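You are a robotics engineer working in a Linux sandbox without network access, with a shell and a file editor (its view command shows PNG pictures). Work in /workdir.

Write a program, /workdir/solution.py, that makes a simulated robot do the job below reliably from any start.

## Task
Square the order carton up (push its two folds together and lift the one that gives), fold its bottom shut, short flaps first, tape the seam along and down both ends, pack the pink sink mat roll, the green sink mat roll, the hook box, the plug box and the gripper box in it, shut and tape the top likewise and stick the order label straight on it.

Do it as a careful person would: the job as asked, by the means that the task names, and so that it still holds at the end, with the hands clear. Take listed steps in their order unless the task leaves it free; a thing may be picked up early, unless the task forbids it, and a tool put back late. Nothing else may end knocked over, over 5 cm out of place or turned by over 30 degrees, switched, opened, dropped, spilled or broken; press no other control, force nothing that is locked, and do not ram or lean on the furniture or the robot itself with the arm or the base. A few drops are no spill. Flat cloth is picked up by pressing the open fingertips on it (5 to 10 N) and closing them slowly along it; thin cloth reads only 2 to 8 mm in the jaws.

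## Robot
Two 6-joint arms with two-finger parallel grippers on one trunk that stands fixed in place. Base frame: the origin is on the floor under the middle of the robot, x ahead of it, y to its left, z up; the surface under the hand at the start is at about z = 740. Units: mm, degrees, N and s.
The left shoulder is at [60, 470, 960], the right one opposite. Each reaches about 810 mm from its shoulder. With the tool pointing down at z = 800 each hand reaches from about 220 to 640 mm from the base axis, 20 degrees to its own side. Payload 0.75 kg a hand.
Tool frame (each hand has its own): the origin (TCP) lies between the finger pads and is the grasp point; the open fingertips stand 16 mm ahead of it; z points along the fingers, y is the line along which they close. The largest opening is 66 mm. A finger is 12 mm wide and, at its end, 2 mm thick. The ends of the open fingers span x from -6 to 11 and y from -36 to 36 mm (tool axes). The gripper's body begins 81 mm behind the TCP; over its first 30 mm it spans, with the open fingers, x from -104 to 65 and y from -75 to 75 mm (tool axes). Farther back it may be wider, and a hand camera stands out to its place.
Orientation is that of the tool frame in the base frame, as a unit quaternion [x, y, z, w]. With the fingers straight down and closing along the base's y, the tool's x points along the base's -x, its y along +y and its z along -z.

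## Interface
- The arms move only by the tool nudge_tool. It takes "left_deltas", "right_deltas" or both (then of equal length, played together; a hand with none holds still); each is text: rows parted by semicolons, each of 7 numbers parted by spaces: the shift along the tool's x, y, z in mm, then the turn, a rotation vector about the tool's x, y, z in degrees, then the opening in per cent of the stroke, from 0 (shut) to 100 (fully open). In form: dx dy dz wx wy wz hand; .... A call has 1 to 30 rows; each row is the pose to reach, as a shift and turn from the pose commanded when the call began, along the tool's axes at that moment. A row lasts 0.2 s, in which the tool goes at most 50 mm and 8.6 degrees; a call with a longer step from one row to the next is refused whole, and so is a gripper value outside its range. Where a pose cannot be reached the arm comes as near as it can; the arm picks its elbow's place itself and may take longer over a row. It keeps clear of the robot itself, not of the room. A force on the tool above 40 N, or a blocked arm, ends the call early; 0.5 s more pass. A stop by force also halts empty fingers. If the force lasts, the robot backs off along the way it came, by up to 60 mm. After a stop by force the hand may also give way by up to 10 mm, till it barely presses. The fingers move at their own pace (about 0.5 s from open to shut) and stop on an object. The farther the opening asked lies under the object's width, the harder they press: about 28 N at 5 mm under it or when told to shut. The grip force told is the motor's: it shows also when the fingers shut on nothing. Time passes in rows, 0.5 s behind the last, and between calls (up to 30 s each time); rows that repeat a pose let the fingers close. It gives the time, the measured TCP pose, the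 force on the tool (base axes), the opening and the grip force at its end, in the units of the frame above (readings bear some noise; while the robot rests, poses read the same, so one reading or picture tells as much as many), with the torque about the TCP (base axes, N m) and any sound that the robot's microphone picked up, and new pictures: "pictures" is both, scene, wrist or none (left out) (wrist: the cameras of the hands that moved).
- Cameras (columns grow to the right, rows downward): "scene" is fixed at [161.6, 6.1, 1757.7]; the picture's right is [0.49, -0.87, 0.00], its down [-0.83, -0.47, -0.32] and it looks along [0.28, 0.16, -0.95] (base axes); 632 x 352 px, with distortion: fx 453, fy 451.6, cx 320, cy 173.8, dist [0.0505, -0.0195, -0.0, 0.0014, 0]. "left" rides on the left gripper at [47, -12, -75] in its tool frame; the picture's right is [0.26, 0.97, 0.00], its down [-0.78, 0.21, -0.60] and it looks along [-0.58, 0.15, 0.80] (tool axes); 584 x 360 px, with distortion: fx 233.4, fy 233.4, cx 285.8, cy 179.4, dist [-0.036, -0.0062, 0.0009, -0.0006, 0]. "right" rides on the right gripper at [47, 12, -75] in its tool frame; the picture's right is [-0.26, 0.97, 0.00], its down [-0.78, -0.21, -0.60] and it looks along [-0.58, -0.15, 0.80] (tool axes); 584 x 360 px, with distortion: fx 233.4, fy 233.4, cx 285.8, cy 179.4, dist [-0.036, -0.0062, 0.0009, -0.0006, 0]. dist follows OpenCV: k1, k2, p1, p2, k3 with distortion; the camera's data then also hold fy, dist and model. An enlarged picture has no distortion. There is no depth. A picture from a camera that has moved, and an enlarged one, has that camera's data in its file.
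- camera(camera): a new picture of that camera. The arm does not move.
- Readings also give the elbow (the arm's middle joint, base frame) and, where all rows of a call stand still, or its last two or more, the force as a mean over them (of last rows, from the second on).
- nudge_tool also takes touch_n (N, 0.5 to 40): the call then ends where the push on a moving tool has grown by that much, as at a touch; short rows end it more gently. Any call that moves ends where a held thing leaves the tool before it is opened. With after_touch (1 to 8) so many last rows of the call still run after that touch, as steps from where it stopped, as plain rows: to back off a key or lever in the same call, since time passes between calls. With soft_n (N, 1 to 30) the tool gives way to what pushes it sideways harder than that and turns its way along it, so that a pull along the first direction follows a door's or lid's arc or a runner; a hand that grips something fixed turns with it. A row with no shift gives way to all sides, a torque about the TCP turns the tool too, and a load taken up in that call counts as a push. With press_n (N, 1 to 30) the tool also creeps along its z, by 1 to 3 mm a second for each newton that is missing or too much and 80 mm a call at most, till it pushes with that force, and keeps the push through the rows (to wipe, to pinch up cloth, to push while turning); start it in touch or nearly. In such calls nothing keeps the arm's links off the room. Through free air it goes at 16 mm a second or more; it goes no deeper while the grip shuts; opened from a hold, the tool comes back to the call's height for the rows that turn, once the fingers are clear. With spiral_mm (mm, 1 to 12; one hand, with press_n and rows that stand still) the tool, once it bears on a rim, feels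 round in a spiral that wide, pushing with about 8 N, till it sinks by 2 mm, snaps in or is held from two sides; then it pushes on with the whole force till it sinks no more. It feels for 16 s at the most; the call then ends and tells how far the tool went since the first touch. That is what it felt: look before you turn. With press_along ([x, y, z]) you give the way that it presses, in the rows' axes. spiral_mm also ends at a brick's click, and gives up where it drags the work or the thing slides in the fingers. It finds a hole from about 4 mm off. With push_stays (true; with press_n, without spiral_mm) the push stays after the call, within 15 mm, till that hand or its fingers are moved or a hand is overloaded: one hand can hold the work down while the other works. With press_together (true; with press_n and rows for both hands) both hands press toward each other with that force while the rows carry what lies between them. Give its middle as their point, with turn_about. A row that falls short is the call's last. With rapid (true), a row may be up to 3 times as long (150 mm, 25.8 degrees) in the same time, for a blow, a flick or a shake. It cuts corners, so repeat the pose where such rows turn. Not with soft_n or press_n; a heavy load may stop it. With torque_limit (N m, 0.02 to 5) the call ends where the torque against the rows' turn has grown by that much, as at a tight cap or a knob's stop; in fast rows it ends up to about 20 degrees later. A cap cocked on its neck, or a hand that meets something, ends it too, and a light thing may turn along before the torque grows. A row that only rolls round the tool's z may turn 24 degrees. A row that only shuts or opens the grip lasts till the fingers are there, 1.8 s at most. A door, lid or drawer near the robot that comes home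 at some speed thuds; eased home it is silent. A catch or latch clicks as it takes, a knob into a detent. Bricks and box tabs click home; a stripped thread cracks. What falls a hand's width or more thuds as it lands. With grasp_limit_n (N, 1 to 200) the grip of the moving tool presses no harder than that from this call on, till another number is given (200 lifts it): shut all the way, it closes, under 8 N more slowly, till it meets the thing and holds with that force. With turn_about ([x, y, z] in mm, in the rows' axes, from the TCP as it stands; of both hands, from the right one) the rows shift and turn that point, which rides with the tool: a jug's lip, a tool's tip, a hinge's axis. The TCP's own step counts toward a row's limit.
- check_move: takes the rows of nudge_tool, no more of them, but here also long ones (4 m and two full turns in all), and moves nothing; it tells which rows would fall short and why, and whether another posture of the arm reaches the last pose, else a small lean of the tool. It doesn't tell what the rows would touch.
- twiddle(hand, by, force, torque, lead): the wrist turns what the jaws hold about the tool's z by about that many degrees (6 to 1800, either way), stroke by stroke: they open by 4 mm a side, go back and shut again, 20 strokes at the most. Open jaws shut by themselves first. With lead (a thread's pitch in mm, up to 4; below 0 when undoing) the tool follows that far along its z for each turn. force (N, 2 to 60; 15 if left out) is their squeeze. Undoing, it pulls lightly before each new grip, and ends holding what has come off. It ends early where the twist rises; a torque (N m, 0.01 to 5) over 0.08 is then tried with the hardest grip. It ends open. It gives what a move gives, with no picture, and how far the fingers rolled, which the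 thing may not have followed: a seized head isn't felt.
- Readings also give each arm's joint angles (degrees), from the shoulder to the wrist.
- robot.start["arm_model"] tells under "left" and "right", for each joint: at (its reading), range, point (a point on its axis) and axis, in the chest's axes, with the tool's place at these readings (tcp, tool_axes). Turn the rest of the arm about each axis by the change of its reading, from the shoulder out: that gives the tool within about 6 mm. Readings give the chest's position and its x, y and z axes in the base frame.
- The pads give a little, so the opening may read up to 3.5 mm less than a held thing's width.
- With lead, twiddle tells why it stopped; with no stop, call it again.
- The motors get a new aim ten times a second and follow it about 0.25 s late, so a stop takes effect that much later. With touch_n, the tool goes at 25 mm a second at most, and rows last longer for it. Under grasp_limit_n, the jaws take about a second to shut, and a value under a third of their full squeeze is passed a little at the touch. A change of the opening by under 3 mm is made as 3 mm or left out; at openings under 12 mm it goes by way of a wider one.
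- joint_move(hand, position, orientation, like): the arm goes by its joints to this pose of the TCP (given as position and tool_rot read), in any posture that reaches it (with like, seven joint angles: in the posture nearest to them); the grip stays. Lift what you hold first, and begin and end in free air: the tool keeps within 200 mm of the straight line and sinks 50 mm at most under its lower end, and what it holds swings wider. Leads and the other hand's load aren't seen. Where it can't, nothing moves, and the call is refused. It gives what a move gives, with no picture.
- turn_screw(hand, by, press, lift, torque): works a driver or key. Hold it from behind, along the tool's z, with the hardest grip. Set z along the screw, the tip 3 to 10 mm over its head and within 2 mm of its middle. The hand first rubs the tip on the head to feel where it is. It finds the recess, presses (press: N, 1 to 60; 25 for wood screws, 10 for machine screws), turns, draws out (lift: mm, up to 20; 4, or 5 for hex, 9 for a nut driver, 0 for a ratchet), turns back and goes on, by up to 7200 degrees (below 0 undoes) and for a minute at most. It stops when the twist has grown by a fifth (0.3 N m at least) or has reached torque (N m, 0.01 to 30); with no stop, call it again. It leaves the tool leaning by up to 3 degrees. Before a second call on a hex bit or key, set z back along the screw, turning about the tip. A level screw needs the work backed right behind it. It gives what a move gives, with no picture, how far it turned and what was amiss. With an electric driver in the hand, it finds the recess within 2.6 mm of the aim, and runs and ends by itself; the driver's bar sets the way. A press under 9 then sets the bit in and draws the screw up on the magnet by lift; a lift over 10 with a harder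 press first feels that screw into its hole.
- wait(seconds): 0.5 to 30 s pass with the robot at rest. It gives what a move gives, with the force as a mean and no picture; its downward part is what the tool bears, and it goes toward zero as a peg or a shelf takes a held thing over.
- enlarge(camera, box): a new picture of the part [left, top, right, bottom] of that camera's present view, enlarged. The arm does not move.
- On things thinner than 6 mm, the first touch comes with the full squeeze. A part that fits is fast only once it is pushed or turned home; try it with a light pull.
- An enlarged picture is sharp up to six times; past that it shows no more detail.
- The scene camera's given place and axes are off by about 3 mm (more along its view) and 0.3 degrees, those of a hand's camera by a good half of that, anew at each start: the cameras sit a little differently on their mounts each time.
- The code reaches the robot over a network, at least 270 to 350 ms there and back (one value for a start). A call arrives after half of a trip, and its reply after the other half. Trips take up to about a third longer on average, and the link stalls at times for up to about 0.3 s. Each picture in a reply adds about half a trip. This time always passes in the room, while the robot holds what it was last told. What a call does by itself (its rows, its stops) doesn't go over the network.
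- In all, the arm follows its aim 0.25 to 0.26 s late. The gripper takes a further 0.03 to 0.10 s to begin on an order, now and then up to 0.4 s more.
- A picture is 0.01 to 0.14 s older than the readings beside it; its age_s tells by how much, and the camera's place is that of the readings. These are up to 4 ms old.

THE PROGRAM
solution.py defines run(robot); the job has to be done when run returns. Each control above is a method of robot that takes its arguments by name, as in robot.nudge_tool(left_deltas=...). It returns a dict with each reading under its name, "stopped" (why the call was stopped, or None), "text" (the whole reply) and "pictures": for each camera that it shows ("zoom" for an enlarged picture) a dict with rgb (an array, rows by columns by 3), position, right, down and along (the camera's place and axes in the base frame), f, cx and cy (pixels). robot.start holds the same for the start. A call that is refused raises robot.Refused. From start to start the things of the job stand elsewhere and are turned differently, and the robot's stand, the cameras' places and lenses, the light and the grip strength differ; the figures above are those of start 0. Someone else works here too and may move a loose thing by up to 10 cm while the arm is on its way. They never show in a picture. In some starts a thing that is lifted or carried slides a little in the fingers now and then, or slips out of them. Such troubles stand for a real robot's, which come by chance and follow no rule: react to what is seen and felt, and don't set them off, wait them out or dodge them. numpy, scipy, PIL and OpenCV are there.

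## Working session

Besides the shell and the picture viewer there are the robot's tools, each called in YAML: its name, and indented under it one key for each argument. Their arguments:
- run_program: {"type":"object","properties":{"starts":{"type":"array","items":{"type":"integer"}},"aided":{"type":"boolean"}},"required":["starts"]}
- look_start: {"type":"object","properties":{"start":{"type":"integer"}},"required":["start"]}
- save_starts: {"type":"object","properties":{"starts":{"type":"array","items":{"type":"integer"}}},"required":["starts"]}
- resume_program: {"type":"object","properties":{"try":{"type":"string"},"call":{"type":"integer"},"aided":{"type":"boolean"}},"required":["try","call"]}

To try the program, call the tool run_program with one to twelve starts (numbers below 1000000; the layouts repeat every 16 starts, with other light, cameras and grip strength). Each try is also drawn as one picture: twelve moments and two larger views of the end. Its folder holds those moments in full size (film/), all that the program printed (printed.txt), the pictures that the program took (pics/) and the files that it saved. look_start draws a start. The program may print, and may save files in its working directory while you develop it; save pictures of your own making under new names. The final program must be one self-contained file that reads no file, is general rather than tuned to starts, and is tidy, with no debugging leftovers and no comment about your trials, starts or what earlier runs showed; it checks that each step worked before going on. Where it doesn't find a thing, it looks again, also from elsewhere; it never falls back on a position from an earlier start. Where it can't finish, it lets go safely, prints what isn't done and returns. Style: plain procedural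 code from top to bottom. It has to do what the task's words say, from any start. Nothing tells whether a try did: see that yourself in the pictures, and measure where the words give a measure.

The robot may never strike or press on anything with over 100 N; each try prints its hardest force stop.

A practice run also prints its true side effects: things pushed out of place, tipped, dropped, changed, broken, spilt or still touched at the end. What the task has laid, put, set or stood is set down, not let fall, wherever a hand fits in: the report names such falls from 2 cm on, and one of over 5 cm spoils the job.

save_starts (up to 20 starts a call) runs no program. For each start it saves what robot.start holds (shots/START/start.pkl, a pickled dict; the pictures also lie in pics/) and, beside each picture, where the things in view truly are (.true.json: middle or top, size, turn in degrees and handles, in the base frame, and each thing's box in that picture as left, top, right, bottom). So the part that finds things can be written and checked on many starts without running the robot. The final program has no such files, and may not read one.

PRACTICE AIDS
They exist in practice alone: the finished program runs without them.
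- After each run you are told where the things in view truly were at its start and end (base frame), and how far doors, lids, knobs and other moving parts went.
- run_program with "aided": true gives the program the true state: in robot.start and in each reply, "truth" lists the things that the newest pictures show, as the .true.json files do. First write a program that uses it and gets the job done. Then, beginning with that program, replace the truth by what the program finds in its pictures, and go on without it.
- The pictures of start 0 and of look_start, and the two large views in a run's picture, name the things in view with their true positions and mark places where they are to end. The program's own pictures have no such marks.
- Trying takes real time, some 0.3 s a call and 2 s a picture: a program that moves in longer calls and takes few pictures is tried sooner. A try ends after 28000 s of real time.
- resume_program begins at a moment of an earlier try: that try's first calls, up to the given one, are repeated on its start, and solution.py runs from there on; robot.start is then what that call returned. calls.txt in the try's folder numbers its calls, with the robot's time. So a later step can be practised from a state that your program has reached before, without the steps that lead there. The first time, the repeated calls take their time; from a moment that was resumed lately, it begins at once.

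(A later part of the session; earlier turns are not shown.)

run_program:
  starts: [101,107,108,109,110,111,112,113,114,115,116,117]

```text
start 101: the program ran to its end; ended at 1703 s after 940 calls; force stops 1, the hardest at 40 N; side effects: none; picture: runs/096_start101/film.png
truly, at the start (base frame, mm): sink mat roll middle [510.0, 293.0, 760.0], turned -5.0 degrees; order carton inside top [356.0, 105.0, 828.0], turned -85.0 degrees; sink mat roll middle [503.0, 373.0, 760.0], turned 5.0 degrees; hook box middle [347.0, -226.0, 757.0], turned 8.0 degrees; plug box middle [450.0, -229.0, 757.0], turned 22.0 degrees; gripper box middle [541.0, -266.0, 755.0], turned 25.0 degrees; order label middle [687.0, 328.0, 815.0], turned -90.0 degrees; order carton back bottom flap middle [321.0, -68.0, 752.0], turned to 0.0 degrees (shut 90.0, open 0.0); order carton back wall middle [415.0, -60.0, 752.0], turned to 178.0 degrees (shut 90.0, open 0.0); order carton front bottom flap middle [307.0, 101.0, 742.0], turned to 0.0 degrees (shut 90.0, open 0.0); order carton left bottom flap middle [308.0, 136.0, 749.0], turned to 0.0 degrees (shut 90.0, open 0.0); order carton back top flap middle [508.0, -52.0, 752.0], turned to 0.0 degrees (shut 90.0, open 0.0); order carton left wall middle [398.0, 144.0, 749.0], turned to 2.0 degrees (shut 90.0, open 0.0); order carton left top flap middle [487.0, 152.0, 749.0], turned to 0.0 degrees (shut 90.0, open 0.0); order carton front top flap middle [494.0, 117.0, 742.0], turned to 0.0 degrees (shut 90.0, open 0.0); stock tape roll middle [430.0, 530.0, 764.0], turned -90.0 degrees
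truly, at the end (base frame, mm): order carton middle [400.0, 71.0, 792.0], turned 0.0 degrees; order label middle [402.0, 27.0, 845.0], turned -90.0 degrees; door lever middle [139.0, 672.0, 1021.0], turned to -0.0 degrees (shut 0.0, open 40.0); stock tape roll middle [430.0, 530.0, 764.0], turned -90.0 degrees
truly, parts that move: order carton back bottom flap turns from 90 (shut) to 0 (open) degrees: 0 at the start, -107.9 to 90.3 on the way, 90 at the end; order carton back wall turns from 90 (shut) to 0 (open) degrees: 178 at the start, 45 to 178 on the way, 90 at the end; order carton front bottom flap turns from 90 (shut) to 0 (open) degrees: 0 at the start, -105.1 to 90.3 on the way, 90 at the end; order carton left bottom flap turns from 90 (shut) to 0 (open) degrees: 0 at the start, 0 to 124.9 on the way, 89.7 at the end; order carton back top flap turns from 90 (shut) to 0 (open) degrees: 0 at the start, -104.5 to 90.3 on the way, 90.2 at the end; order carton left wall turns from 90 (shut) to 0 (open) degrees: 2 at the start, 2 to 135 on the way, 90 at the end; order carton left top flap turns from 90 (shut) to 0 (open) degrees: 0 at the start, 0 to 125 on the way, 90 at the end; order carton front top flap turns from 90 (shut) to 0 (open) degrees: 0 at the start, -107.4 to 90.3 on the way, 90.3 at the end
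Done: find the carton.
Done: square the carton up.
Done: stand it bottom up.
Done: shut and tape the bottom.
Done: turn the carton over.
Done: pack the goods.
Done: shut and tape the top.
Done: stick the label on.

start 107: the program ran to its end; ended at 1982 s after 999 calls; force stops 0; side effects: none; picture: runs/096_start107/film.png
truly, at the start (base frame, mm): sink mat roll middle [519.0, 307.0, 760.0], turned -176.0 degrees; order carton inside top [412.0, 128.0, 828.0], turned -99.0 degrees; sink mat roll middle [452.0, 393.0, 760.0], turned -2.0 degrees; hook box middle [375.0, -235.0, 757.0], turned -18.0 degrees; plug box middle [500.0, -243.0, 757.0], turned 11.0 degrees; gripper box middle [581.0, -220.0, 755.0], turned -1.0 degrees; order label middle [717.0, 345.0, 815.0], turned -72.0 degrees; order carton back bottom flap middle [337.0, -33.0, 752.0], turned to 0.0 degrees (shut 90.0, open 0.0); order carton right bottom flap middle [335.0, -68.0, 745.0], turned to -0.0 degrees (shut 90.0, open 0.0); order carton left bottom flap middle [373.0, 169.0, 749.0], turned to 0.0 degrees (shut 90.0, open 0.0); order carton back wall middle [430.0, -47.0, 752.0], turned to 178.0 degrees (shut 90.0, open 0.0); order carton front bottom flap middle [363.0, 135.0, 742.0], turned to 0.0 degrees (shut 90.0, open 0.0); order carton right wall middle [424.0, -82.0, 745.0], turned to 2.0 degrees (shut 90.0, open 0.0); order carton left wall middle [461.0, 155.0, 749.0], turned to 2.0 degrees (shut 90.0, open 0.0); order carton left top flap middle [550.0, 142.0, 749.0], turned to 0.0 degrees (shut 90.0, open 0.0); order carton back top flap middle [522.0, -62.0, 752.0], turned to 0.0 degrees (shut 90.0, open 0.0)
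truly, at the end (base frame, mm): order carton middle [398.0, 77.0, 792.0], turned 2.0 degrees; order label middle [400.0, 35.0, 845.0], turned -88.0 degrees; door lever middle [189.0, 672.0, 1021.0], turned to -0.0 degrees (shut 0.0, open 40.0); door middle [-100.0, 672.0, 999.0], turned to 0.0 degrees (shut 0.0, open 100.0); stock tape roll middle [480.0, 530.0, 764.0], turned -90.0 degrees
truly, parts that move: order carton back bottom flap turns from 90 (shut) to 0 (open) degrees: 0 at the start, -108.3 to 90.3 on the way, 90 at the end; order carton right bottom flap turns from 90 (shut) to 0 (open) degrees: -0 at the start, -0 to 124.7 on the way, 89.7 at the end; order carton left bottom flap turns from 90 (shut) to 0 (open) degrees: 0 at the start, 0 to 126.5 on the way, 89.7 at the end; order carton back wall turns from 90 (shut) to 0 (open) degrees: 178 at the start, 45 to 178 on the way, 90.8 at the end; order carton front bottom flap turns from 90 (shut) to 0 (open) degrees: 0 at the start, -106.4 to 90.3 on the way, 90 at the end; order carton right wall turns from 90 (shut) to 0 (open) degrees: 2 at the start, 2 to 135 on the way, 89.2 at the end; order carton left wall turns from 90 (shut) to 0 (open) degrees: 2 at the start, 2 to 135 on the way, 89.2 at the end; order carton left top flap turns from 90 (shut) to 0 (open) degrees: 0 at the start, 0 to 125.5 on the way, 90 at the end
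Done: find the carton.
Done: square the carton up.
Done: stand it bottom up.
Done: shut and tape the bottom.
Done: turn the carton over.
Done: pack the goods.
Done: shut and tape the top.
Done: stick the label on.

start 108: the program ran to its end; ended at 1806 s after 977 calls; force stops 0; side effects: none; picture: runs/096_start108/film.png
truly, at the start (base frame, mm): order carton middle [440.0, 120.0, 742.0], turned -90.0 degrees; sink mat roll middle [410.0, 310.0, 760.0], turned 0.0 degrees; order carton inside top [395.0, 120.0, 828.0], turned -90.0 degrees; sink mat roll middle [410.0, 385.0, 760.0], turned 0.0 degrees; hook box middle [345.0, -230.0, 757.0], turned 0.0 degrees; plug box middle [440.0, -230.0, 757.0], turned 0.0 degrees; gripper box middle [530.0, -230.0, 755.0], turned 0.0 degrees; order label middle [620.0, 330.0, 815.0], turned -90.0 degrees; order carton back bottom flap middle [346.0, -50.0, 752.0], turned to 0.0 degrees (shut 90.0, open 0.0); order carton back wall middle [440.0, -50.0, 752.0], turned to 178.0 degrees (shut 90.0, open 0.0); order carton front bottom flap middle [346.0, 120.0, 742.0], turned to 0.0 degrees (shut 90.0, open 0.0); order carton back top flap middle [534.0, -50.0, 752.0], turned to 0.0 degrees (shut 90.0, open 0.0); order carton left bottom flap middle [350.0, 155.0, 749.0], turned to 0.0 degrees (shut 90.0, open 0.0); order carton left wall middle [440.0, 155.0, 749.0], turned to 2.0 degrees (shut 90.0, open 0.0); order carton front top flap middle [534.0, 120.0, 742.0], turned to 0.0 degrees (shut 90.0, open 0.0); order carton left top flap middle [530.0, 155.0, 749.0], turned to 0.0 degrees (shut 90.0, open 0.0)
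truly, at the end (base frame, mm): order carton middle [404.0, 83.0, 792.0], turned 0.0 degrees; order label middle [407.0, 39.0, 845.0], turned -90.0 degrees; door lever middle [139.0, 672.0, 1021.0], turned to -0.0 degrees (shut 0.0, open 40.0); stock tape roll middle [430.0, 530.0, 764.0], turned -90.0 degrees; red tape gun middle [450.0, -355.0, 769.0], turned 3.0 degrees
truly, parts that move: order carton back bottom flap turns from 90 (shut) to 0 (open) degrees: 0 at the start, -105.6 to 90.3 on the way, 90 at the end; order carton back wall turns from 90 (shut) to 0 (open) degrees: 178 at the start, 45 to 178 on the way, 90.5 at the end; order carton front bottom flap turns from 90 (shut) to 0 (open) degrees: 0 at the start, -106.4 to 90.3 on the way, 90 at the end; order carton back top flap turns from 90 (shut) to 0 (open) degrees: 0 at the start, -104.8 to 90.3 on the way, 90.2 at the end; order carton left bottom flap turns from 90 (shut) to 0 (open) degrees: 0 at the start, 0 to 125.3 on the way, 89.7 at the end; order carton left wall turns from 90 (shut) to 0 (open) degrees: 2 at the start, 2 to 135 on the way, 89.5 at the end; order carton front top flap turns from 90 (shut) to 0 (open) degrees: 0 at the start, -105.9 to 90.3 on the way, 90.2 at the end; order carton left top flap turns from 90 (shut) to 0 (open) degrees: 0 at the start, 0 to 123.3 on the way, 90 at the end
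Done: find the carton.
Done: square the carton up.
Done: stand it bottom up.
Done: shut and tape the bottom.
Done: turn the carton over.
Done: pack the goods.
Done: shut and tape the top.
Done: stick the label on.

start 109: the program ran to its end; ended at 1817 s after 954 calls; force stops 0; side effects: none; picture: runs/096_start109/film.png
truly, at the start (base frame, mm): order carton middle [440.0, 120.0, 742.0], turned -90.0 degrees; sink mat roll middle [410.0, 310.0, 760.0], turned 0.0 degrees; order carton inside top [395.0, 120.0, 828.0], turned -90.0 degrees; sink mat roll middle [410.0, 385.0, 760.0], turned 0.0 degrees; hook box middle [345.0, -230.0, 757.0], turned 0.0 degrees; plug box middle [440.0, -230.0, 757.0], turned 0.0 degrees; gripper box middle [530.0, -230.0, 755.0], turned 0.0 degrees; order label middle [620.0, 330.0, 815.0], turned -90.0 degrees; order carton back bottom flap middle [346.0, -50.0, 752.0], turned to 0.0 degrees (shut 90.0, open 0.0); stock tape roll middle [430.0, 530.0, 764.0], turned -90.0 degrees; order carton back wall middle [440.0, -50.0, 752.0], turned to 178.0 degrees (shut 90.0, open 0.0); label feeder middle [646.0, 330.0, 777.0], turned -90.0 degrees; order carton left wall middle [440.0, 155.0, 749.0], turned to 2.0 degrees (shut 90.0, open 0.0); order carton left bottom flap middle [350.0, 155.0, 749.0], turned to 0.0 degrees (shut 90.0, open 0.0); order carton left top flap middle [530.0, 155.0, 749.0], turned to 0.0 degrees (shut 90.0, open 0.0); order carton back top flap middle [534.0, -50.0, 752.0], turned to 0.0 degrees (shut 90.0, open 0.0)
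truly, at the end (base frame, mm): order carton middle [398.0, 77.0, 792.0], turned 1.0 degrees; order label middle [401.0, 32.0, 845.0], turned -88.0 degrees; door lever middle [139.0, 672.0, 1021.0], turned to -0.0 degrees (shut 0.0, open 40.0); stock tape roll middle [430.0, 530.0, 764.0], turned -90.0 degrees; red tape gun middle [458.0, -355.0, 769.0], turned 3.0 degrees
truly, parts that move: order carton back bottom flap turns from 90 (shut) to 0 (open) degrees: 0 at the start, -109.9 to 90.3 on the way, 90 at the end; order carton back wall turns from 90 (shut) to 0 (open) degrees: 178 at the start, 45 to 178 on the way, 90.4 at the end; order carton left wall turns from 90 (shut) to 0 (open) degrees: 2 at the start, 2 to 135 on the way, 89.6 at the end; order carton left bottom flap turns from 90 (shut) to 0 (open) degrees: 0 at the start, 0 to 124.9 on the way, 89.7 at the end; order carton left top flap turns from 90 (shut) to 0 (open) degrees: 0 at the start, 0 to 126 on the way, 90 at the end; order carton back top flap turns from 90 (shut) to 0 (open) degrees: 0 at the start, -107.9 to 90.3 on the way, 90.2 at the end; door lever turns from 0 (shut) to 40 (open) degrees: -0 at the start, -0 to -0 on the way, -0 at the end; order carton front top flap turns from 90 (shut) to 0 (open) degrees: 0 at the start, -106 to 90.3 on the way, 90.2 at the end
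Done: find the carton.
Done: square the carton up.
Done: stand it bottom up.
Done: shut and tape the bottom.
Done: turn the carton over.
Done: pack the goods.
Done: shut and tape the top.
Done: stick the label on.

start 110: the program ran to its end; ended at 1770 s after 980 calls; force stops 0; side effects: none; picture: runs/096_start110/film.png
truly, at the start (base frame, mm): sink mat roll middle [410.0, 310.0, 760.0], turned 0.0 degrees; order carton inside top [395.0, 120.0, 828.0], turned -90.0 degrees; sink mat roll middle [410.0, 385.0, 760.0], turned 0.0 degrees; hook box middle [345.0, -230.0, 757.0], turned 0.0 degrees; plug box middle [440.0, -230.0, 757.0], turned 0.0 degrees; gripper box middle [530.0, -230.0, 755.0], turned 0.0 degrees; order label middle [620.0, 330.0, 815.0], turned -90.0 degrees; order carton left bottom flap middle [350.0, 155.0, 749.0], turned to 0.0 degrees (shut 90.0, open 0.0); order carton left wall middle [440.0, 155.0, 749.0], turned to 2.0 degrees (shut 90.0, open 0.0); order carton front bottom flap middle [346.0, 120.0, 742.0], turned to 0.0 degrees (shut 90.0, open 0.0); order carton left top flap middle [530.0, 155.0, 749.0], turned to 0.0 degrees (shut 90.0, open 0.0); order carton back bottom flap middle [346.0, -50.0, 752.0], turned to 0.0 degrees (shut 90.0, open 0.0); order carton front top flap middle [534.0, 120.0, 742.0], turned to 0.0 degrees (shut 90.0, open 0.0); order carton back wall middle [440.0, -50.0, 752.0], turned to 178.0 degrees (shut 90.0, open 0.0); label feeder middle [646.0, 330.0, 777.0], turned -90.0 degrees; order carton back top flap middle [534.0, -50.0, 752.0], turned to 0.0 degrees (shut 90.0, open 0.0)
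truly, at the end (base frame, mm): order carton middle [403.0, 83.0, 792.0], turned -1.0 degrees; order label middle [406.0, 36.0, 845.0], turned -90.0 degrees; door lever middle [139.0, 672.0, 1021.0], turned to -0.0 degrees (shut 0.0, open 40.0); stock tape roll middle [430.0, 530.0, 764.0], turned -90.0 degrees; red tape gun middle [458.0, -353.0, 769.0], turned 3.0 degrees
truly, parts that move: order carton left bottom flap turns from 90 (shut) to 0 (open) degrees: 0 at the start, 0 to 125.4 on the way, 89.7 at the end; order carton left wall turns from 90 (shut) to 0 (open) degrees: 2 at the start, 2 to 135 on the way, 89.6 at the end; order carton front bottom flap turns from 90 (shut) to 0 (open) degrees: 0 at the start, -105.3 to 90.3 on the way, 90 at the end; order carton left top flap turns from 90 (shut) to 0 (open) degrees: 0 at the start, 0 to 124.7 on the way, 90 at the end; order carton back bottom flap turns from 90 (shut) to 0 (open) degrees: 0 at the start, -106.2 to 90.3 on the way, 90 at the end; order carton front top flap turns from 90 (shut) to 0 (open) degrees: 0 at the start, -106.9 to 90.3 on the way, 90.2 at the end; order carton back wall turns from 90 (shut) to 0 (open) degrees: 178 at the start, 45 to 178 on the way, 90.4 at the end; order carton back top flap turns from 90 (shut) to 0 (open) degrees: 0 at the start, -108.4 to 90.3 on the way, 90.2 at the end
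Done: find the carton.
Done: square the carton up.
Done: stand it bottom up.
Done: shut and tape the bottom.
Done: turn the carton over.
Done: pack the goods.
Done: shut and tape the top.
Done: stick the label on.

start 111: the program ran to its end; ended at 1778 s after 958 calls; force stops 0; side effects: none; picture: runs/096_start111/film.png
truly, at the start (base frame, mm): sink mat roll middle [410.0, 310.0, 760.0], turned 0.0 degrees; order carton inside top [395.0, 120.0, 828.0], turned -90.0 degrees; sink mat roll middle [410.0, 385.0, 760.0], turned 0.0 degrees; hook box middle [345.0, -230.0, 757.0], turned 0.0 degrees; plug box middle [440.0, -230.0, 757.0], turned 0.0 degrees; gripper box middle [530.0, -230.0, 755.0], turned 0.0 degrees; order label middle [620.0, 330.0, 815.0], turned -90.0 degrees; order carton back bottom flap middle [346.0, -50.0, 752.0], turned to 0.0 degrees (shut 90.0, open 0.0); order carton left wall middle [440.0, 155.0, 749.0], turned to 2.0 degrees (shut 90.0, open 0.0); order carton back wall middle [440.0, -50.0, 752.0], turned to 178.0 degrees (shut 90.0, open 0.0); order carton left bottom flap middle [350.0, 155.0, 749.0], turned to 0.0 degrees (shut 90.0, open 0.0); order carton left top flap middle [530.0, 155.0, 749.0], turned to 0.0 degrees (shut 90.0, open 0.0); order carton front bottom flap middle [346.0, 120.0, 742.0], turned to 0.0 degrees (shut 90.0, open 0.0); order carton front top flap middle [534.0, 120.0, 742.0], turned to 0.0 degrees (shut 90.0, open 0.0); order carton back top flap middle [534.0, -50.0, 752.0], turned to 0.0 degrees (shut 90.0, open 0.0); label feeder middle [646.0, 330.0, 777.0], turned -90.0 degrees
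truly, at the end (base frame, mm): order carton middle [402.0, 78.0, 792.0], turned 1.0 degrees; order label middle [408.0, 31.0, 845.0], turned -89.0 degrees; stock tape roll middle [430.0, 530.0, 764.0], turned -90.0 degrees; red tape gun middle [450.0, -360.0, 769.0], turned 1.0 degrees
truly, parts that move: order carton back bottom flap turns from 90 (shut) to 0 (open) degrees: 0 at the start, -108.8 to 90.3 on the way, 90 at the end; order carton left wall turns from 90 (shut) to 0 (open) degrees: 2 at the start, 2 to 135 on the way, 88.9 at the end; order carton back wall turns from 90 (shut) to 0 (open) degrees: 178 at the start, 45 to 178 on the way, 91.1 at the end; order carton left bottom flap turns from 90 (shut) to 0 (open) degrees: 0 at the start, 0 to 124.7 on the way, 89.7 at the end; order carton left top flap turns from 90 (shut) to 0 (open) degrees: 0 at the start, 0 to 124.6 on the way, 90 at the end; order carton front bottom flap turns from 90 (shut) to 0 (open) degrees: 0 at the start, -104.7 to 90.3 on the way, 90 at the end; order carton front top flap turns from 90 (shut) to 0 (open) degrees: 0 at the start, -109.4 to 90.3 on the way, 90.2 at the end; order carton back top flap turns from 90 (shut) to 0 (open) degrees: 0 at the start, -106.2 to 90.3 on the way, 90.2 at the end
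Done: find the carton.
Done: square the carton up.
Done: stand it bottom up.
Done: shut and tape the bottom.
Done: turn the carton over.
Done: pack the goods.
Done: shut and tape the top.
Done: stick the label on.

start 112: the program ran to its end; ended at 1864 s after 988 calls; force stops 0; side effects: none; picture: runs/096_start112/film.png
truly, at the start (base frame, mm): sink mat roll middle [434.0, 317.0, 760.0], turned -169.0 degrees; order carton inside top [395.0, 120.0, 828.0], turned -90.0 degrees; sink mat roll middle [459.0, 410.0, 760.0], turned 176.0 degrees; hook box middle [349.0, -274.0, 757.0], turned 10.0 degrees; plug box middle [463.0, -256.0, 757.0], turned -83.0 degrees; gripper box middle [543.0, -245.0, 755.0], turned 88.0 degrees; order label middle [657.0, 324.0, 815.0], turned -77.0 degrees; order carton back bottom flap middle [346.0, -50.0, 752.0], turned to 0.0 degrees (shut 90.0, open 0.0); order carton back wall middle [440.0, -50.0, 752.0], turned to 178.0 degrees (shut 90.0, open 0.0); order carton left bottom flap middle [350.0, 155.0, 749.0], turned to 0.0 degrees (shut 90.0, open 0.0); order carton left wall middle [440.0, 155.0, 749.0], turned to 2.0 degrees (shut 90.0, open 0.0); order carton front bottom flap middle [346.0, 120.0, 742.0], turned to 0.0 degrees (shut 90.0, open 0.0); order carton left top flap middle [530.0, 155.0, 749.0], turned to 0.0 degrees (shut 90.0, open 0.0); order carton back top flap middle [534.0, -50.0, 752.0], turned to 0.0 degrees (shut 90.0, open 0.0); order carton front top flap middle [534.0, 120.0, 742.0], turned to 0.0 degrees (shut 90.0, open 0.0); stock tape roll middle [430.0, 530.0, 764.0], turned -90.0 degrees
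truly, at the end (base frame, mm): order carton middle [406.0, 75.0, 792.0], turned 2.0 degrees; order label middle [408.0, 29.0, 845.0], turned -88.0 degrees; door lever middle [139.0, 672.0, 1021.0], turned to -0.0 degrees (shut 0.0, open 40.0); stock tape roll middle [430.0, 530.0, 764.0], turned -90.0 degrees; red tape gun middle [464.0, -403.0, 769.0], turned 0.0 degrees
truly, parts that move: order carton back bottom flap turns from 90 (shut) to 0 (open) degrees: 0 at the start, -105.9 to 90.3 on the way, 90 at the end; order carton back wall turns from 90 (shut) to 0 (open) degrees: 178 at the start, 45 to 178 on the way, 91.1 at the end; order carton left bottom flap turns from 90 (shut) to 0 (open) degrees: 0 at the start, 0 to 124.2 on the way, 89.7 at the end; order carton left wall turns from 90 (shut) to 0 (open) degrees: 2 at the start, 2 to 135 on the way, 88.9 at the end; order carton front bottom flap turns from 90 (shut) to 0 (open) degrees: 0 at the start, -105 to 90.3 on the way, 90 at the end; order carton left top flap turns from 90 (shut) to 0 (open) degrees: 0 at the start, 0 to 125.5 on the way, 89.9 at the end; order carton back top flap turns from 90 (shut) to 0 (open) degrees: 0 at the start, -105.3 to 90.3 on the way, 90.2 at the end; order carton front top flap turns from 90 (shut) to 0 (open) degrees: 0 at the start, -108.8 to 90.3 on the way, 90.2 at the end
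Done: find the carton.
Done: square the carton up.
Done: stand it bottom up.
Done: shut and tape the bottom.
Done: turn the carton over.
Done: pack the goods.
Done: shut and tape the top.
Done: stick the label on.

start 113: the program ran to its end; ended at 1790 s after 983 calls; force stops 0; side effects: stock tape brown was pushed out of place; order carton back bottom is still touched; picture: runs/096_start113/film.png
truly, at the start (base frame, mm): order carton middle [396.0, 90.0, 742.0], turned -93.0 degrees; sink mat roll middle [464.0, 300.0, 760.0], turned -169.0 degrees; order carton inside top [351.0, 92.0, 828.0], turned -93.0 degrees; sink mat roll middle [427.0, 418.0, 760.0], turned 2.0 degrees; hook box middle [350.0, -241.0, 757.0], turned -23.0 degrees; plug box middle [447.0, -239.0, 757.0], turned -1.0 degrees; gripper box middle [533.0, -232.0, 755.0], turned 5.0 degrees; order label middle [646.0, 315.0, 815.0], turned -77.0 degrees; order carton back wall middle [388.0, -80.0, 752.0], turned to 178.0 degrees (shut 90.0, open 0.0); order carton back bottom flap middle [294.0, -76.0, 752.0], turned to 0.0 degrees (shut 90.0, open 0.0); order carton back top flap middle [482.0, -84.0, 752.0], turned to 0.0 degrees (shut 90.0, open 0.0); order carton left wall middle [397.0, 125.0, 749.0], turned to 2.0 degrees (shut 90.0, open 0.0); order carton front bottom flap middle [302.0, 94.0, 742.0], turned to 0.0 degrees (shut 90.0, open 0.0); order carton left bottom flap middle [308.0, 129.0, 749.0], turned to 0.0 degrees (shut 90.0, open 0.0); order carton left top flap middle [487.0, 121.0, 749.0], turned to 0.0 degrees (shut 90.0, open 0.0); order carton front top flap middle [490.0, 86.0, 742.0], turned to 0.0 degrees (shut 90.0, open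 0.0)
truly, at the end (base frame, mm): order carton middle [317.0, 621.0, 835.0], turned -7.0 degrees; order label middle [646.0, 315.0, 815.0], turned -77.0 degrees; order carton left top flap middle [254.0, 542.0, 910.0], turned to 89.9 degrees (shut 90.0, open 0.0); order carton back top flap middle [322.0, 490.0, 882.0], turned to 90.1 degrees (shut 90.0, open 0.0); order carton left wall middle [196.0, 548.0, 884.0], turned to 89.7 degrees (shut 90.0, open 0.0); door lever middle [139.0, 672.0, 1021.0], turned to -0.0 degrees (shut 0.0, open 40.0); order carton front top flap middle [332.0, 576.0, 881.0], turned to 90.1 degrees (shut 90.0, open 0.0); order carton back wall middle [297.0, 449.0, 835.0], turned to 90.3 degrees (shut 90.0, open 0.0); order carton right top flap middle [397.0, 524.0, 846.0], turned to 89.9 degrees (shut 90.0, open 0.0); order carton right wall middle [418.0, 522.0, 786.0], turned to 89.7 degrees (shut 90.0, open 0.0); red tape gun middle [465.0, -360.0, 769.0], turned -7.0 degrees
truly, parts that move: order carton back wall turns from 90 (shut) to 0 (open) degrees: 178 at the start, 45 to 178 on the way, 90.3 at the end; order carton back bottom flap turns from 90 (shut) to 0 (open) degrees: 0 at the start, -104.3 to 90.3 on the way, 89.9 at the end; order carton back top flap turns from 90 (shut) to 0 (open) degrees: 0 at the start, -107.7 to 90.3 on the way, 90.1 at the end; order carton left wall turns from 90 (shut) to 0 (open) degrees: 2 at the start, 2 to 135 on the way, 89.7 at the end; order carton front bottom flap turns from 90 (shut) to 0 (open) degrees: 0 at the start, -106.6 to 90.3 on the way, 89.9 at the end; order carton left bottom flap turns from 90 (shut) to 0 (open) degrees: 0 at the start, 0 to 126.2 on the way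, 89.7 at the end; order carton left top flap turns from 90 (shut) to 0 (open) degrees: 0 at the start, 0 to 124.8 on the way, 89.9 at the end; order carton front top flap turns from 90 (shut) to 0 (open) degrees: 0 at the start, -106.2 to 90.3 on the way, 90.1 at the end
Done: find the carton.
Done: square the carton up.
Done: stand it bottom up.
Done: shut and tape the bottom.
Done: turn the carton over.
Done: pack the goods.
Stopped, as the carton is not as expected. Not done: shut and tape the top; stick the label on.

start 114: the program ran to its end; ended at 2011 s after 1081 calls; force stops 0; side effects: none; picture: runs/096_start114/film.png
truly, at the start (base frame, mm): order carton middle [440.0, 120.0, 742.0], turned -90.0 degrees; sink mat roll middle [400.0, 328.0, 760.0], turned 179.0 degrees; order carton inside top [395.0, 120.0, 828.0], turned -90.0 degrees; sink mat roll middle [410.0, 385.0, 760.0], turned 0.0 degrees; hook box middle [345.0, -230.0, 757.0], turned 0.0 degrees; plug box middle [440.0, -230.0, 757.0], turned 0.0 degrees; gripper box middle [518.0, -221.0, 755.0], turned 173.0 degrees; order label middle [620.0, 330.0, 815.0], turned -90.0 degrees; order carton back bottom flap middle [346.0, -50.0, 752.0], turned to 0.0 degrees (shut 90.0, open 0.0); order carton back wall middle [440.0, -50.0, 752.0], turned to 178.0 degrees (shut 90.0, open 0.0); order carton front bottom flap middle [346.0, 120.0, 742.0], turned to 0.0 degrees (shut 90.0, open 0.0); order carton back top flap middle [534.0, -50.0, 752.0], turned to 0.0 degrees (shut 90.0, open 0.0); order carton left bottom flap middle [350.0, 155.0, 749.0], turned to 0.0 degrees (shut 90.0, open 0.0); order carton left wall middle [440.0, 155.0, 749.0], turned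 to 2.0 degrees (shut 90.0, open 0.0); order carton left top flap middle [530.0, 155.0, 749.0], turned to 0.0 degrees (shut 90.0, open 0.0); order carton front top flap middle [534.0, 120.0, 742.0], turned to 0.0 degrees (shut 90.0, open 0.0)
truly, at the end (base frame, mm): order carton middle [398.0, 80.0, 792.0], turned 1.0 degrees; order label middle [402.0, 35.0, 845.0], turned -90.0 degrees; door lever middle [139.0, 672.0, 1021.0], turned to -0.0 degrees (shut 0.0, open 40.0); stock tape roll middle [430.0, 530.0, 764.0], turned -90.0 degrees; red tape gun middle [456.0, -348.0, 769.0], turned 2.0 degrees
truly, parts that move: order carton back bottom flap turns from 90 (shut) to 0 (open) degrees: 0 at the start, -109.1 to 90.3 on the way, 90 at the end; order carton back wall turns from 90 (shut) to 0 (open) degrees: 178 at the start, 45 to 178 on the way, 90.7 at the end; order carton front bottom flap turns from 90 (shut) to 0 (open) degrees: 0 at the start, -106.9 to 90.3 on the way, 90 at the end; order carton back top flap turns from 90 (shut) to 0 (open) degrees: 0 at the start, -107.5 to 90.3 on the way, 90.2 at the end; order carton left bottom flap turns from 90 (shut) to 0 (open) degrees: 0 at the start, 0 to 126.2 on the way, 89.7 at the end; order carton left wall turns from 90 (shut) to 0 (open) degrees: 2 at the start, 2 to 135 on the way, 89.3 at the end; order carton left top flap turns from 90 (shut) to 0 (open) degrees: 0 at the start, 0 to 125.6 on the way, 90 at the end; order carton front top flap turns from 90 (shut) to 0 (open) degrees: 0 at the start, -108.6 to 90.3 on the way, 90.3 at the end
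Done: find the carton.
Done: square the carton up.
Done: stand it bottom up.
Done: shut and tape the bottom.
Done: turn the carton over.
Done: pack the goods.
Done: shut and tape the top.
Done: stick the label on.

start 115: the program ran to its end; ended at 2007 s after 1089 calls; force stops 0; side effects: none; picture: runs/096_start115/film.png
truly, at the start (base frame, mm): sink mat roll middle [410.0, 310.0, 760.0], turned 0.0 degrees; order carton inside top [395.0, 120.0, 828.0], turned -90.0 degrees; sink mat roll middle [410.0, 385.0, 760.0], turned 0.0 degrees; hook box middle [295.0, -224.0, 757.0], turned 79.0 degrees; plug box middle [440.0, -230.0, 757.0], turned 0.0 degrees; gripper box middle [561.0, -235.0, 755.0], turned -12.0 degrees; order label middle [620.0, 330.0, 815.0], turned -90.0 degrees; order carton back bottom flap middle [346.0, -50.0, 752.0], turned to 0.0 degrees (shut 90.0, open 0.0); order carton back wall middle [440.0, -50.0, 752.0], turned to 178.0 degrees (shut 90.0, open 0.0); order carton left bottom flap middle [350.0, 155.0, 749.0], turned to 0.0 degrees (shut 90.0, open 0.0); order carton left wall middle [440.0, 155.0, 749.0], turned to 2.0 degrees (shut 90.0, open 0.0); order carton front bottom flap middle [346.0, 120.0, 742.0], turned to 0.0 degrees (shut 90.0, open 0.0); order carton back top flap middle [534.0, -50.0, 752.0], turned to 0.0 degrees (shut 90.0, open 0.0); order carton left top flap middle [530.0, 155.0, 749.0], turned to 0.0 degrees (shut 90.0, open 0.0); order carton front top flap middle [534.0, 120.0, 742.0], turned to 0.0 degrees (shut 90.0, open 0.0); red tape gun middle [458.0, -358.0, 769.0], turned 5.0 degrees
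truly, at the end (base frame, mm): order carton middle [404.0, 75.0, 792.0], turned 1.0 degrees; order label middle [410.0, 28.0, 845.0], turned -89.0 degrees; door lever middle [139.0, 672.0, 1021.0], turned to -0.0 degrees (shut 0.0, open 40.0); stock tape roll middle [430.0, 530.0, 764.0], turned -90.0 degrees; red tape gun middle [462.0, -348.0, 769.0], turned 1.0 degrees
truly, parts that move: order carton back bottom flap turns from 90 (shut) to 0 (open) degrees: 0 at the start, -106.1 to 90.3 on the way, 90 at the end; order carton back wall turns from 90 (shut) to 0 (open) degrees: 178 at the start, 45 to 178 on the way, 90.4 at the end; order carton left bottom flap turns from 90 (shut) to 0 (open) degrees: 0 at the start, 0 to 123.2 on the way, 89.7 at the end; order carton left wall turns from 90 (shut) to 0 (open) degrees: 2 at the start, 2 to 135 on the way, 89.6 at the end; order carton front bottom flap turns from 90 (shut) to 0 (open) degrees: 0 at the start, -104.6 to 90.3 on the way, 90 at the end; order carton back top flap turns from 90 (shut) to 0 (open) degrees: 0 at the start, -104.7 to 90.3 on the way, 90.2 at the end; order carton left top flap turns from 90 (shut) to 0 (open) degrees: 0 at the start, -0.9 to 125 on the way, 90 at the end; order carton front top flap turns from 90 (shut) to 0 (open) degrees: 0 at the start, -107.2 to 90.3 on the way, 90.2 at the end
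Done: find the carton.
Done: square the carton up.
Done: stand it bottom up.
Done: shut and tape the bottom.
Done: turn the carton over.
Done: pack the goods.
Done: shut and tape the top.
Done: stick the label on.

start 116: the program ran to its end; ended at 2185 s after 1027 calls; force stops 0; side effects: none; picture: runs/096_start116/film.png
truly, at the start (base frame, mm): order carton middle [440.0, 120.0, 742.0], turned -90.0 degrees; sink mat roll middle [410.0, 310.0, 760.0], turned 0.0 degrees; order carton inside top [395.0, 120.0, 828.0], turned -90.0 degrees; sink mat roll middle [446.0, 405.0, 760.0], turned 162.0 degrees; hook box middle [345.0, -230.0, 757.0], turned 0.0 degrees; plug box middle [460.0, -238.0, 757.0], turned 88.0 degrees; gripper box middle [547.0, -227.0, 755.0], turned -174.0 degrees; order label middle [620.0, 330.0, 815.0], turned -90.0 degrees; order carton back bottom flap middle [346.0, -50.0, 752.0], turned to 0.0 degrees (shut 90.0, open 0.0); order carton right bottom flap middle [350.0, -85.0, 745.0], turned to -0.0 degrees (shut 90.0, open 0.0); order carton back wall middle [440.0, -50.0, 752.0], turned to 178.0 degrees (shut 90.0, open 0.0); order carton right wall middle [440.0, -85.0, 745.0], turned to 2.0 degrees (shut 90.0, open 0.0); order carton back top flap middle [534.0, -50.0, 752.0], turned to 0.0 degrees (shut 90.0, open 0.0); order carton left bottom flap middle [350.0, 155.0, 749.0], turned to 0.0 degrees (shut 90.0, open 0.0); order carton left wall middle [440.0, 155.0, 749.0], turned to 2.0 degrees (shut 90.0, open 0.0); order carton front bottom flap middle [346.0, 120.0, 742.0], turned to 0.0 degrees (shut 90.0, open 0.0)
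truly, at the end (base frame, mm): order carton middle [406.0, 75.0, 792.0], turned 1.0 degrees; order label middle [407.0, 30.0, 845.0], turned -90.0 degrees; door lever middle [139.0, 672.0, 1021.0], turned to -0.0 degrees (shut 0.0, open 40.0); stock tape roll middle [430.0, 530.0, 764.0], turned -90.0 degrees
truly, parts that move: order carton back bottom flap turns from 90 (shut) to 0 (open) degrees: 0 at the start, -108.2 to 90.3 on the way, 90 at the end; order carton right bottom flap turns from 90 (shut) to 0 (open) degrees: -0 at the start, -0.3 to 125.6 on the way, 89.7 at the end; order carton back wall turns from 90 (shut) to 0 (open) degrees: 178 at the start, 45 to 178 on the way, 90.4 at the end; order carton right wall turns from 90 (shut) to 0 (open) degrees: 2 at the start, 2 to 135 on the way, 89.6 at the end; order carton back top flap turns from 90 (shut) to 0 (open) degrees: 0 at the start, -105.8 to 90.3 on the way, 90.1 at the end; order carton left bottom flap turns from 90 (shut) to 0 (open) degrees: 0 at the start, 0 to 128 on the way, 89.7 at the end; order carton left wall turns from 90 (shut) to 0 (open) degrees: 2 at the start, 2 to 135 on the way, 89.6 at the end; order carton front bottom flap turns from 90 (shut) to 0 (open) degrees: 0 at the start, -105.7 to 90.3 on the way, 90 at the end
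Done: find the carton.
Done: square the carton up.
Done: stand it bottom up.
Done: shut and tape the bottom.
Done: turn the carton over.
Done: pack the goods.
Done: shut and tape the top.
Done: stick the label on.

start 117: the program ran to its end; ended at 1730 s after 962 calls; force stops 0; side effects: none; picture: runs/096_start117/film.png
truly, at the start (base frame, mm): sink mat roll middle [510.0, 293.0, 760.0], turned -5.0 degrees; order carton inside top [356.0, 105.0, 828.0], turned -85.0 degrees; sink mat roll middle [503.0, 373.0, 760.0], turned 5.0 degrees; hook box middle [347.0, -226.0, 757.0], turned 8.0 degrees; plug box middle [450.0, -229.0, 757.0], turned 22.0 degrees; gripper box middle [541.0, -266.0, 755.0], turned 25.0 degrees; order label middle [687.0, 328.0, 815.0], turned -90.0 degrees; order carton back bottom flap middle [321.0, -68.0, 752.0], turned to 0.0 degrees (shut 90.0, open 0.0); order carton back wall middle [415.0, -60.0, 752.0], turned to 178.0 degrees (shut 90.0, open 0.0); order carton left bottom flap middle [308.0, 136.0, 749.0], turned to 0.0 degrees (shut 90.0, open 0.0); order carton left wall middle [398.0, 144.0, 749.0], turned to 2.0 degrees (shut 90.0, open 0.0); order carton front bottom flap middle [307.0, 101.0, 742.0], turned to 0.0 degrees (shut 90.0, open 0.0); order carton back top flap middle [508.0, -52.0, 752.0], turned to 0.0 degrees (shut 90.0, open 0.0); order carton left top flap middle [487.0, 152.0, 749.0], turned to 0.0 degrees (shut 90.0, open 0.0); order carton front top flap middle [494.0, 117.0, 742.0], turned to 0.0 degrees (shut 90.0, open 0.0); red tape gun middle [485.0, -397.0, 769.0], turned 4.0 degrees
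truly, at the end (base frame, mm): order carton middle [399.0, 72.0, 792.0], turned 1.0 degrees; order label middle [401.0, 25.0, 845.0], turned -90.0 degrees; door lever middle [139.0, 672.0, 1021.0], turned to -0.0 degrees (shut 0.0, open 40.0); stock tape roll middle [430.0, 530.0, 764.0], turned -90.0 degrees
truly, parts that move: order carton back bottom flap turns from 90 (shut) to 0 (open) degrees: 0 at the start, -106.8 to 90.3 on the way, 90 at the end; order carton back wall turns from 90 (shut) to 0 (open) degrees: 178 at the start, 45 to 178 on the way, 90.4 at the end; order carton left bottom flap turns from 90 (shut) to 0 (open) degrees: 0 at the start, 0 to 124.1 on the way, 89.7 at the end; order carton left wall turns from 90 (shut) to 0 (open) degrees: 2 at the start, 2 to 135 on the way, 89.6 at the end; order carton front bottom flap turns from 90 (shut) to 0 (open) degrees: 0 at the start, -105.6 to 90.3 on the way, 90 at the end; order carton back top flap turns from 90 (shut) to 0 (open) degrees: 0 at the start, -107.9 to 90.3 on the way, 90.2 at the end; order carton left top flap turns from 90 (shut) to 0 (open) degrees: 0 at the start, 0 to 123 on the way, 90 at the end; order carton front top flap turns from 90 (shut) to 0 (open) degrees: 0 at the start, -105.7 to 90.3 on the way, 90.2 at the end
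Done: find the carton.
Done: square the carton up.
Done: stand it bottom up.
Done: shut and tape the bottom.
Done: turn the carton over.
Done: pack the goods.
Done: shut and tape the top.
Done: stick the label on.
```

```bash
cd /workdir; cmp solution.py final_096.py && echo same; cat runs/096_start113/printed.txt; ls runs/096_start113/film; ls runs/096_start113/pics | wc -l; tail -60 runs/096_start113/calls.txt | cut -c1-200
```

```text
same
Done: find the carton.
Done: square the carton up.
Done: stand it bottom up.
Done: shut and tape the bottom.
Done: turn the carton over.
Done: pack the goods.
Stopped, as the carton is not as expected. Not done: shut and tape the top; stick the label on.
00_0s.png
01_62s.png
02_120s.png
03_170s.png
04_270s.png
05_419s.png
06_639s.png
07_831s.png
08_1026s.png
09_1200s.png
10_1482s.png
11_1790s.png
454
924 1698.2 s nudge_tool
925 1698.5 s camera
926 1699.1 s enlarge
927 1699.6 s camera
928 1701.7 s nudge_tool
929 1702.8 s nudge_tool
930 1703.9 s nudge_tool
931 1705.3 s nudge_tool
932 1705.7 s camera
933 1707.7 s nudge_tool
934 1709.6 s nudge_tool
935 1710.0 s camera
936 1710.6 s enlarge
937 1711.1 s camera
938 1713.0 s nudge_tool
939 1714.4 s nudge_tool
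940 1715.6 s nudge_tool
941 1717.4 s nudge_tool
942 1718.8 s nudge_tool
943 1720.3 s nudge_tool
944 1722.7 s nudge_tool
945 1723.8 s nudge_tool
946 1725.2 s nudge_tool
947 1726.2 s nudge_tool
948 1728.1 s nudge_tool
949 1729.9 s nudge_tool
950 1731.7 s nudge_tool
951 1733.5 s nudge_tool
952 1736.4 s nudge_tool
953 1738.0 s nudge_tool
954 1739.6 s nudge_tool
955 1743.3 s nudge_tool
956 1749.8 s nudge_tool
957 1750.2 s camera
958 1751.9 s nudge_tool
959 1752.9 s nudge_tool
960 1754.1 s nudge_tool
961 1755.9 s nudge_tool
962 1757.7 s nudge_tool
963 1759.3 s nudge_tool
964 1761.0 s nudge_tool
965 1762.7 s nudge_tool
966 1764.0 s nudge_tool
967 1765.4 s nudge_tool
968 1768.0 s nudge_tool
969 1768.3 s camera
970 1769.9 s nudge_tool
971 1772.6 s nudge_tool
972 1772.9 s enlarge
973 1773.5 s enlarge
974 1774.0 s camera
975 1774.5 s camera
976 1779.0 s nudge_tool
977 1780.8 s nudge_tool
978 1781.8 s nudge_tool
979 1783.6 s nudge_tool
980 1785.0 s nudge_tool
981 1786.9 s nudge_tool
982 1787.9 s nudge_tool
983 1789.5 s nudge_tool
```

View /workdir/runs/096_start113/film.png

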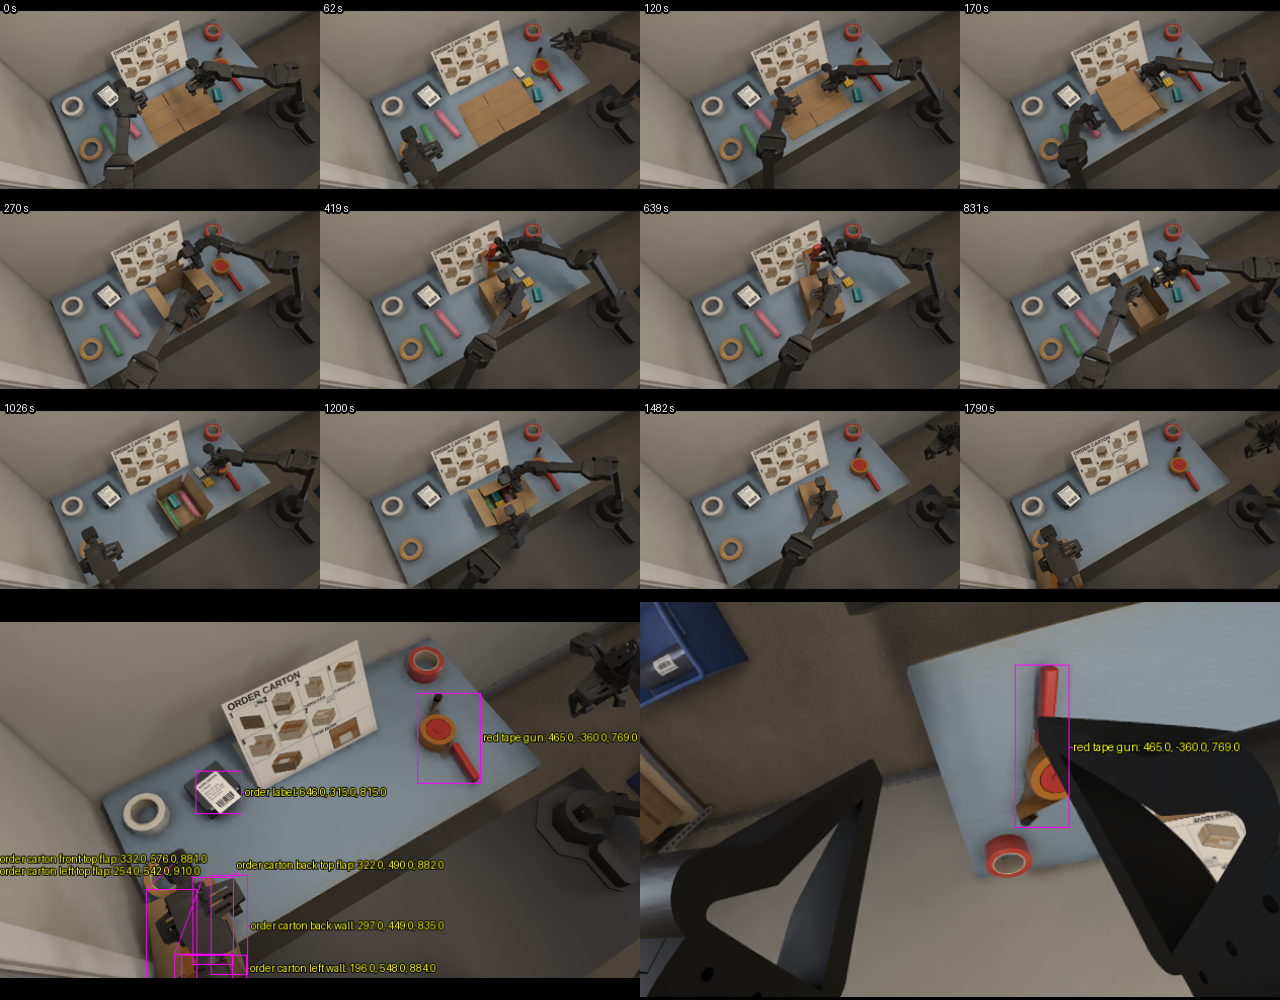

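```bash
cd /workdir && ls runs/096_start113/pics | grep png | tail -24; cat mont.py | head -30; F=$(ls runs/096_start113/pics/*.png | tail -18); python3 mont.py pics/m.png 3 0.75 $F
```

```text
942_zoom.png
946_right.png
949_right.png
959_right.png
960_zoom.png
961_left.png
962_right.png
965_right.png
966_zoom.png
967_left.png
970_right.png
971_zoom.png
972_left.png
977_right.png
979_right.png
980_zoom.png
981_left.png
986_right.png
988_right.png
989_zoom.png
990_left.png
995_right.png
998_right.png
999_zoom.png
import sys
from PIL import Image, ImageDraw
def mont(files,out,cols=2,scale=1.0):
    ims=[Image.open(f).convert('RGB') for f in files]
    ims=[i.resize((int(i.width*scale),int(i.height*scale)),Image.LANCZOS) for i in ims]
    w=max(i.width for i in ims);h=max(i.height for i in ims)
    rows=(len(ims)+cols-1)//cols
    W=Image.new('RGB',(w*cols,h*rows))
    for k,i in enumerate(ims):
        ImageDraw.Draw(i).text((2,2),files[k].split('/')[-1],fill=(255,255,0))
        W.paste(i,((k%cols)*w,(k//cols)*h))
    W.save(out)
if __name__=='__main__':
    mont(sys.argv[4:],sys.argv[1],int(sys.argv[2]),float(sys.argv[3]))
```

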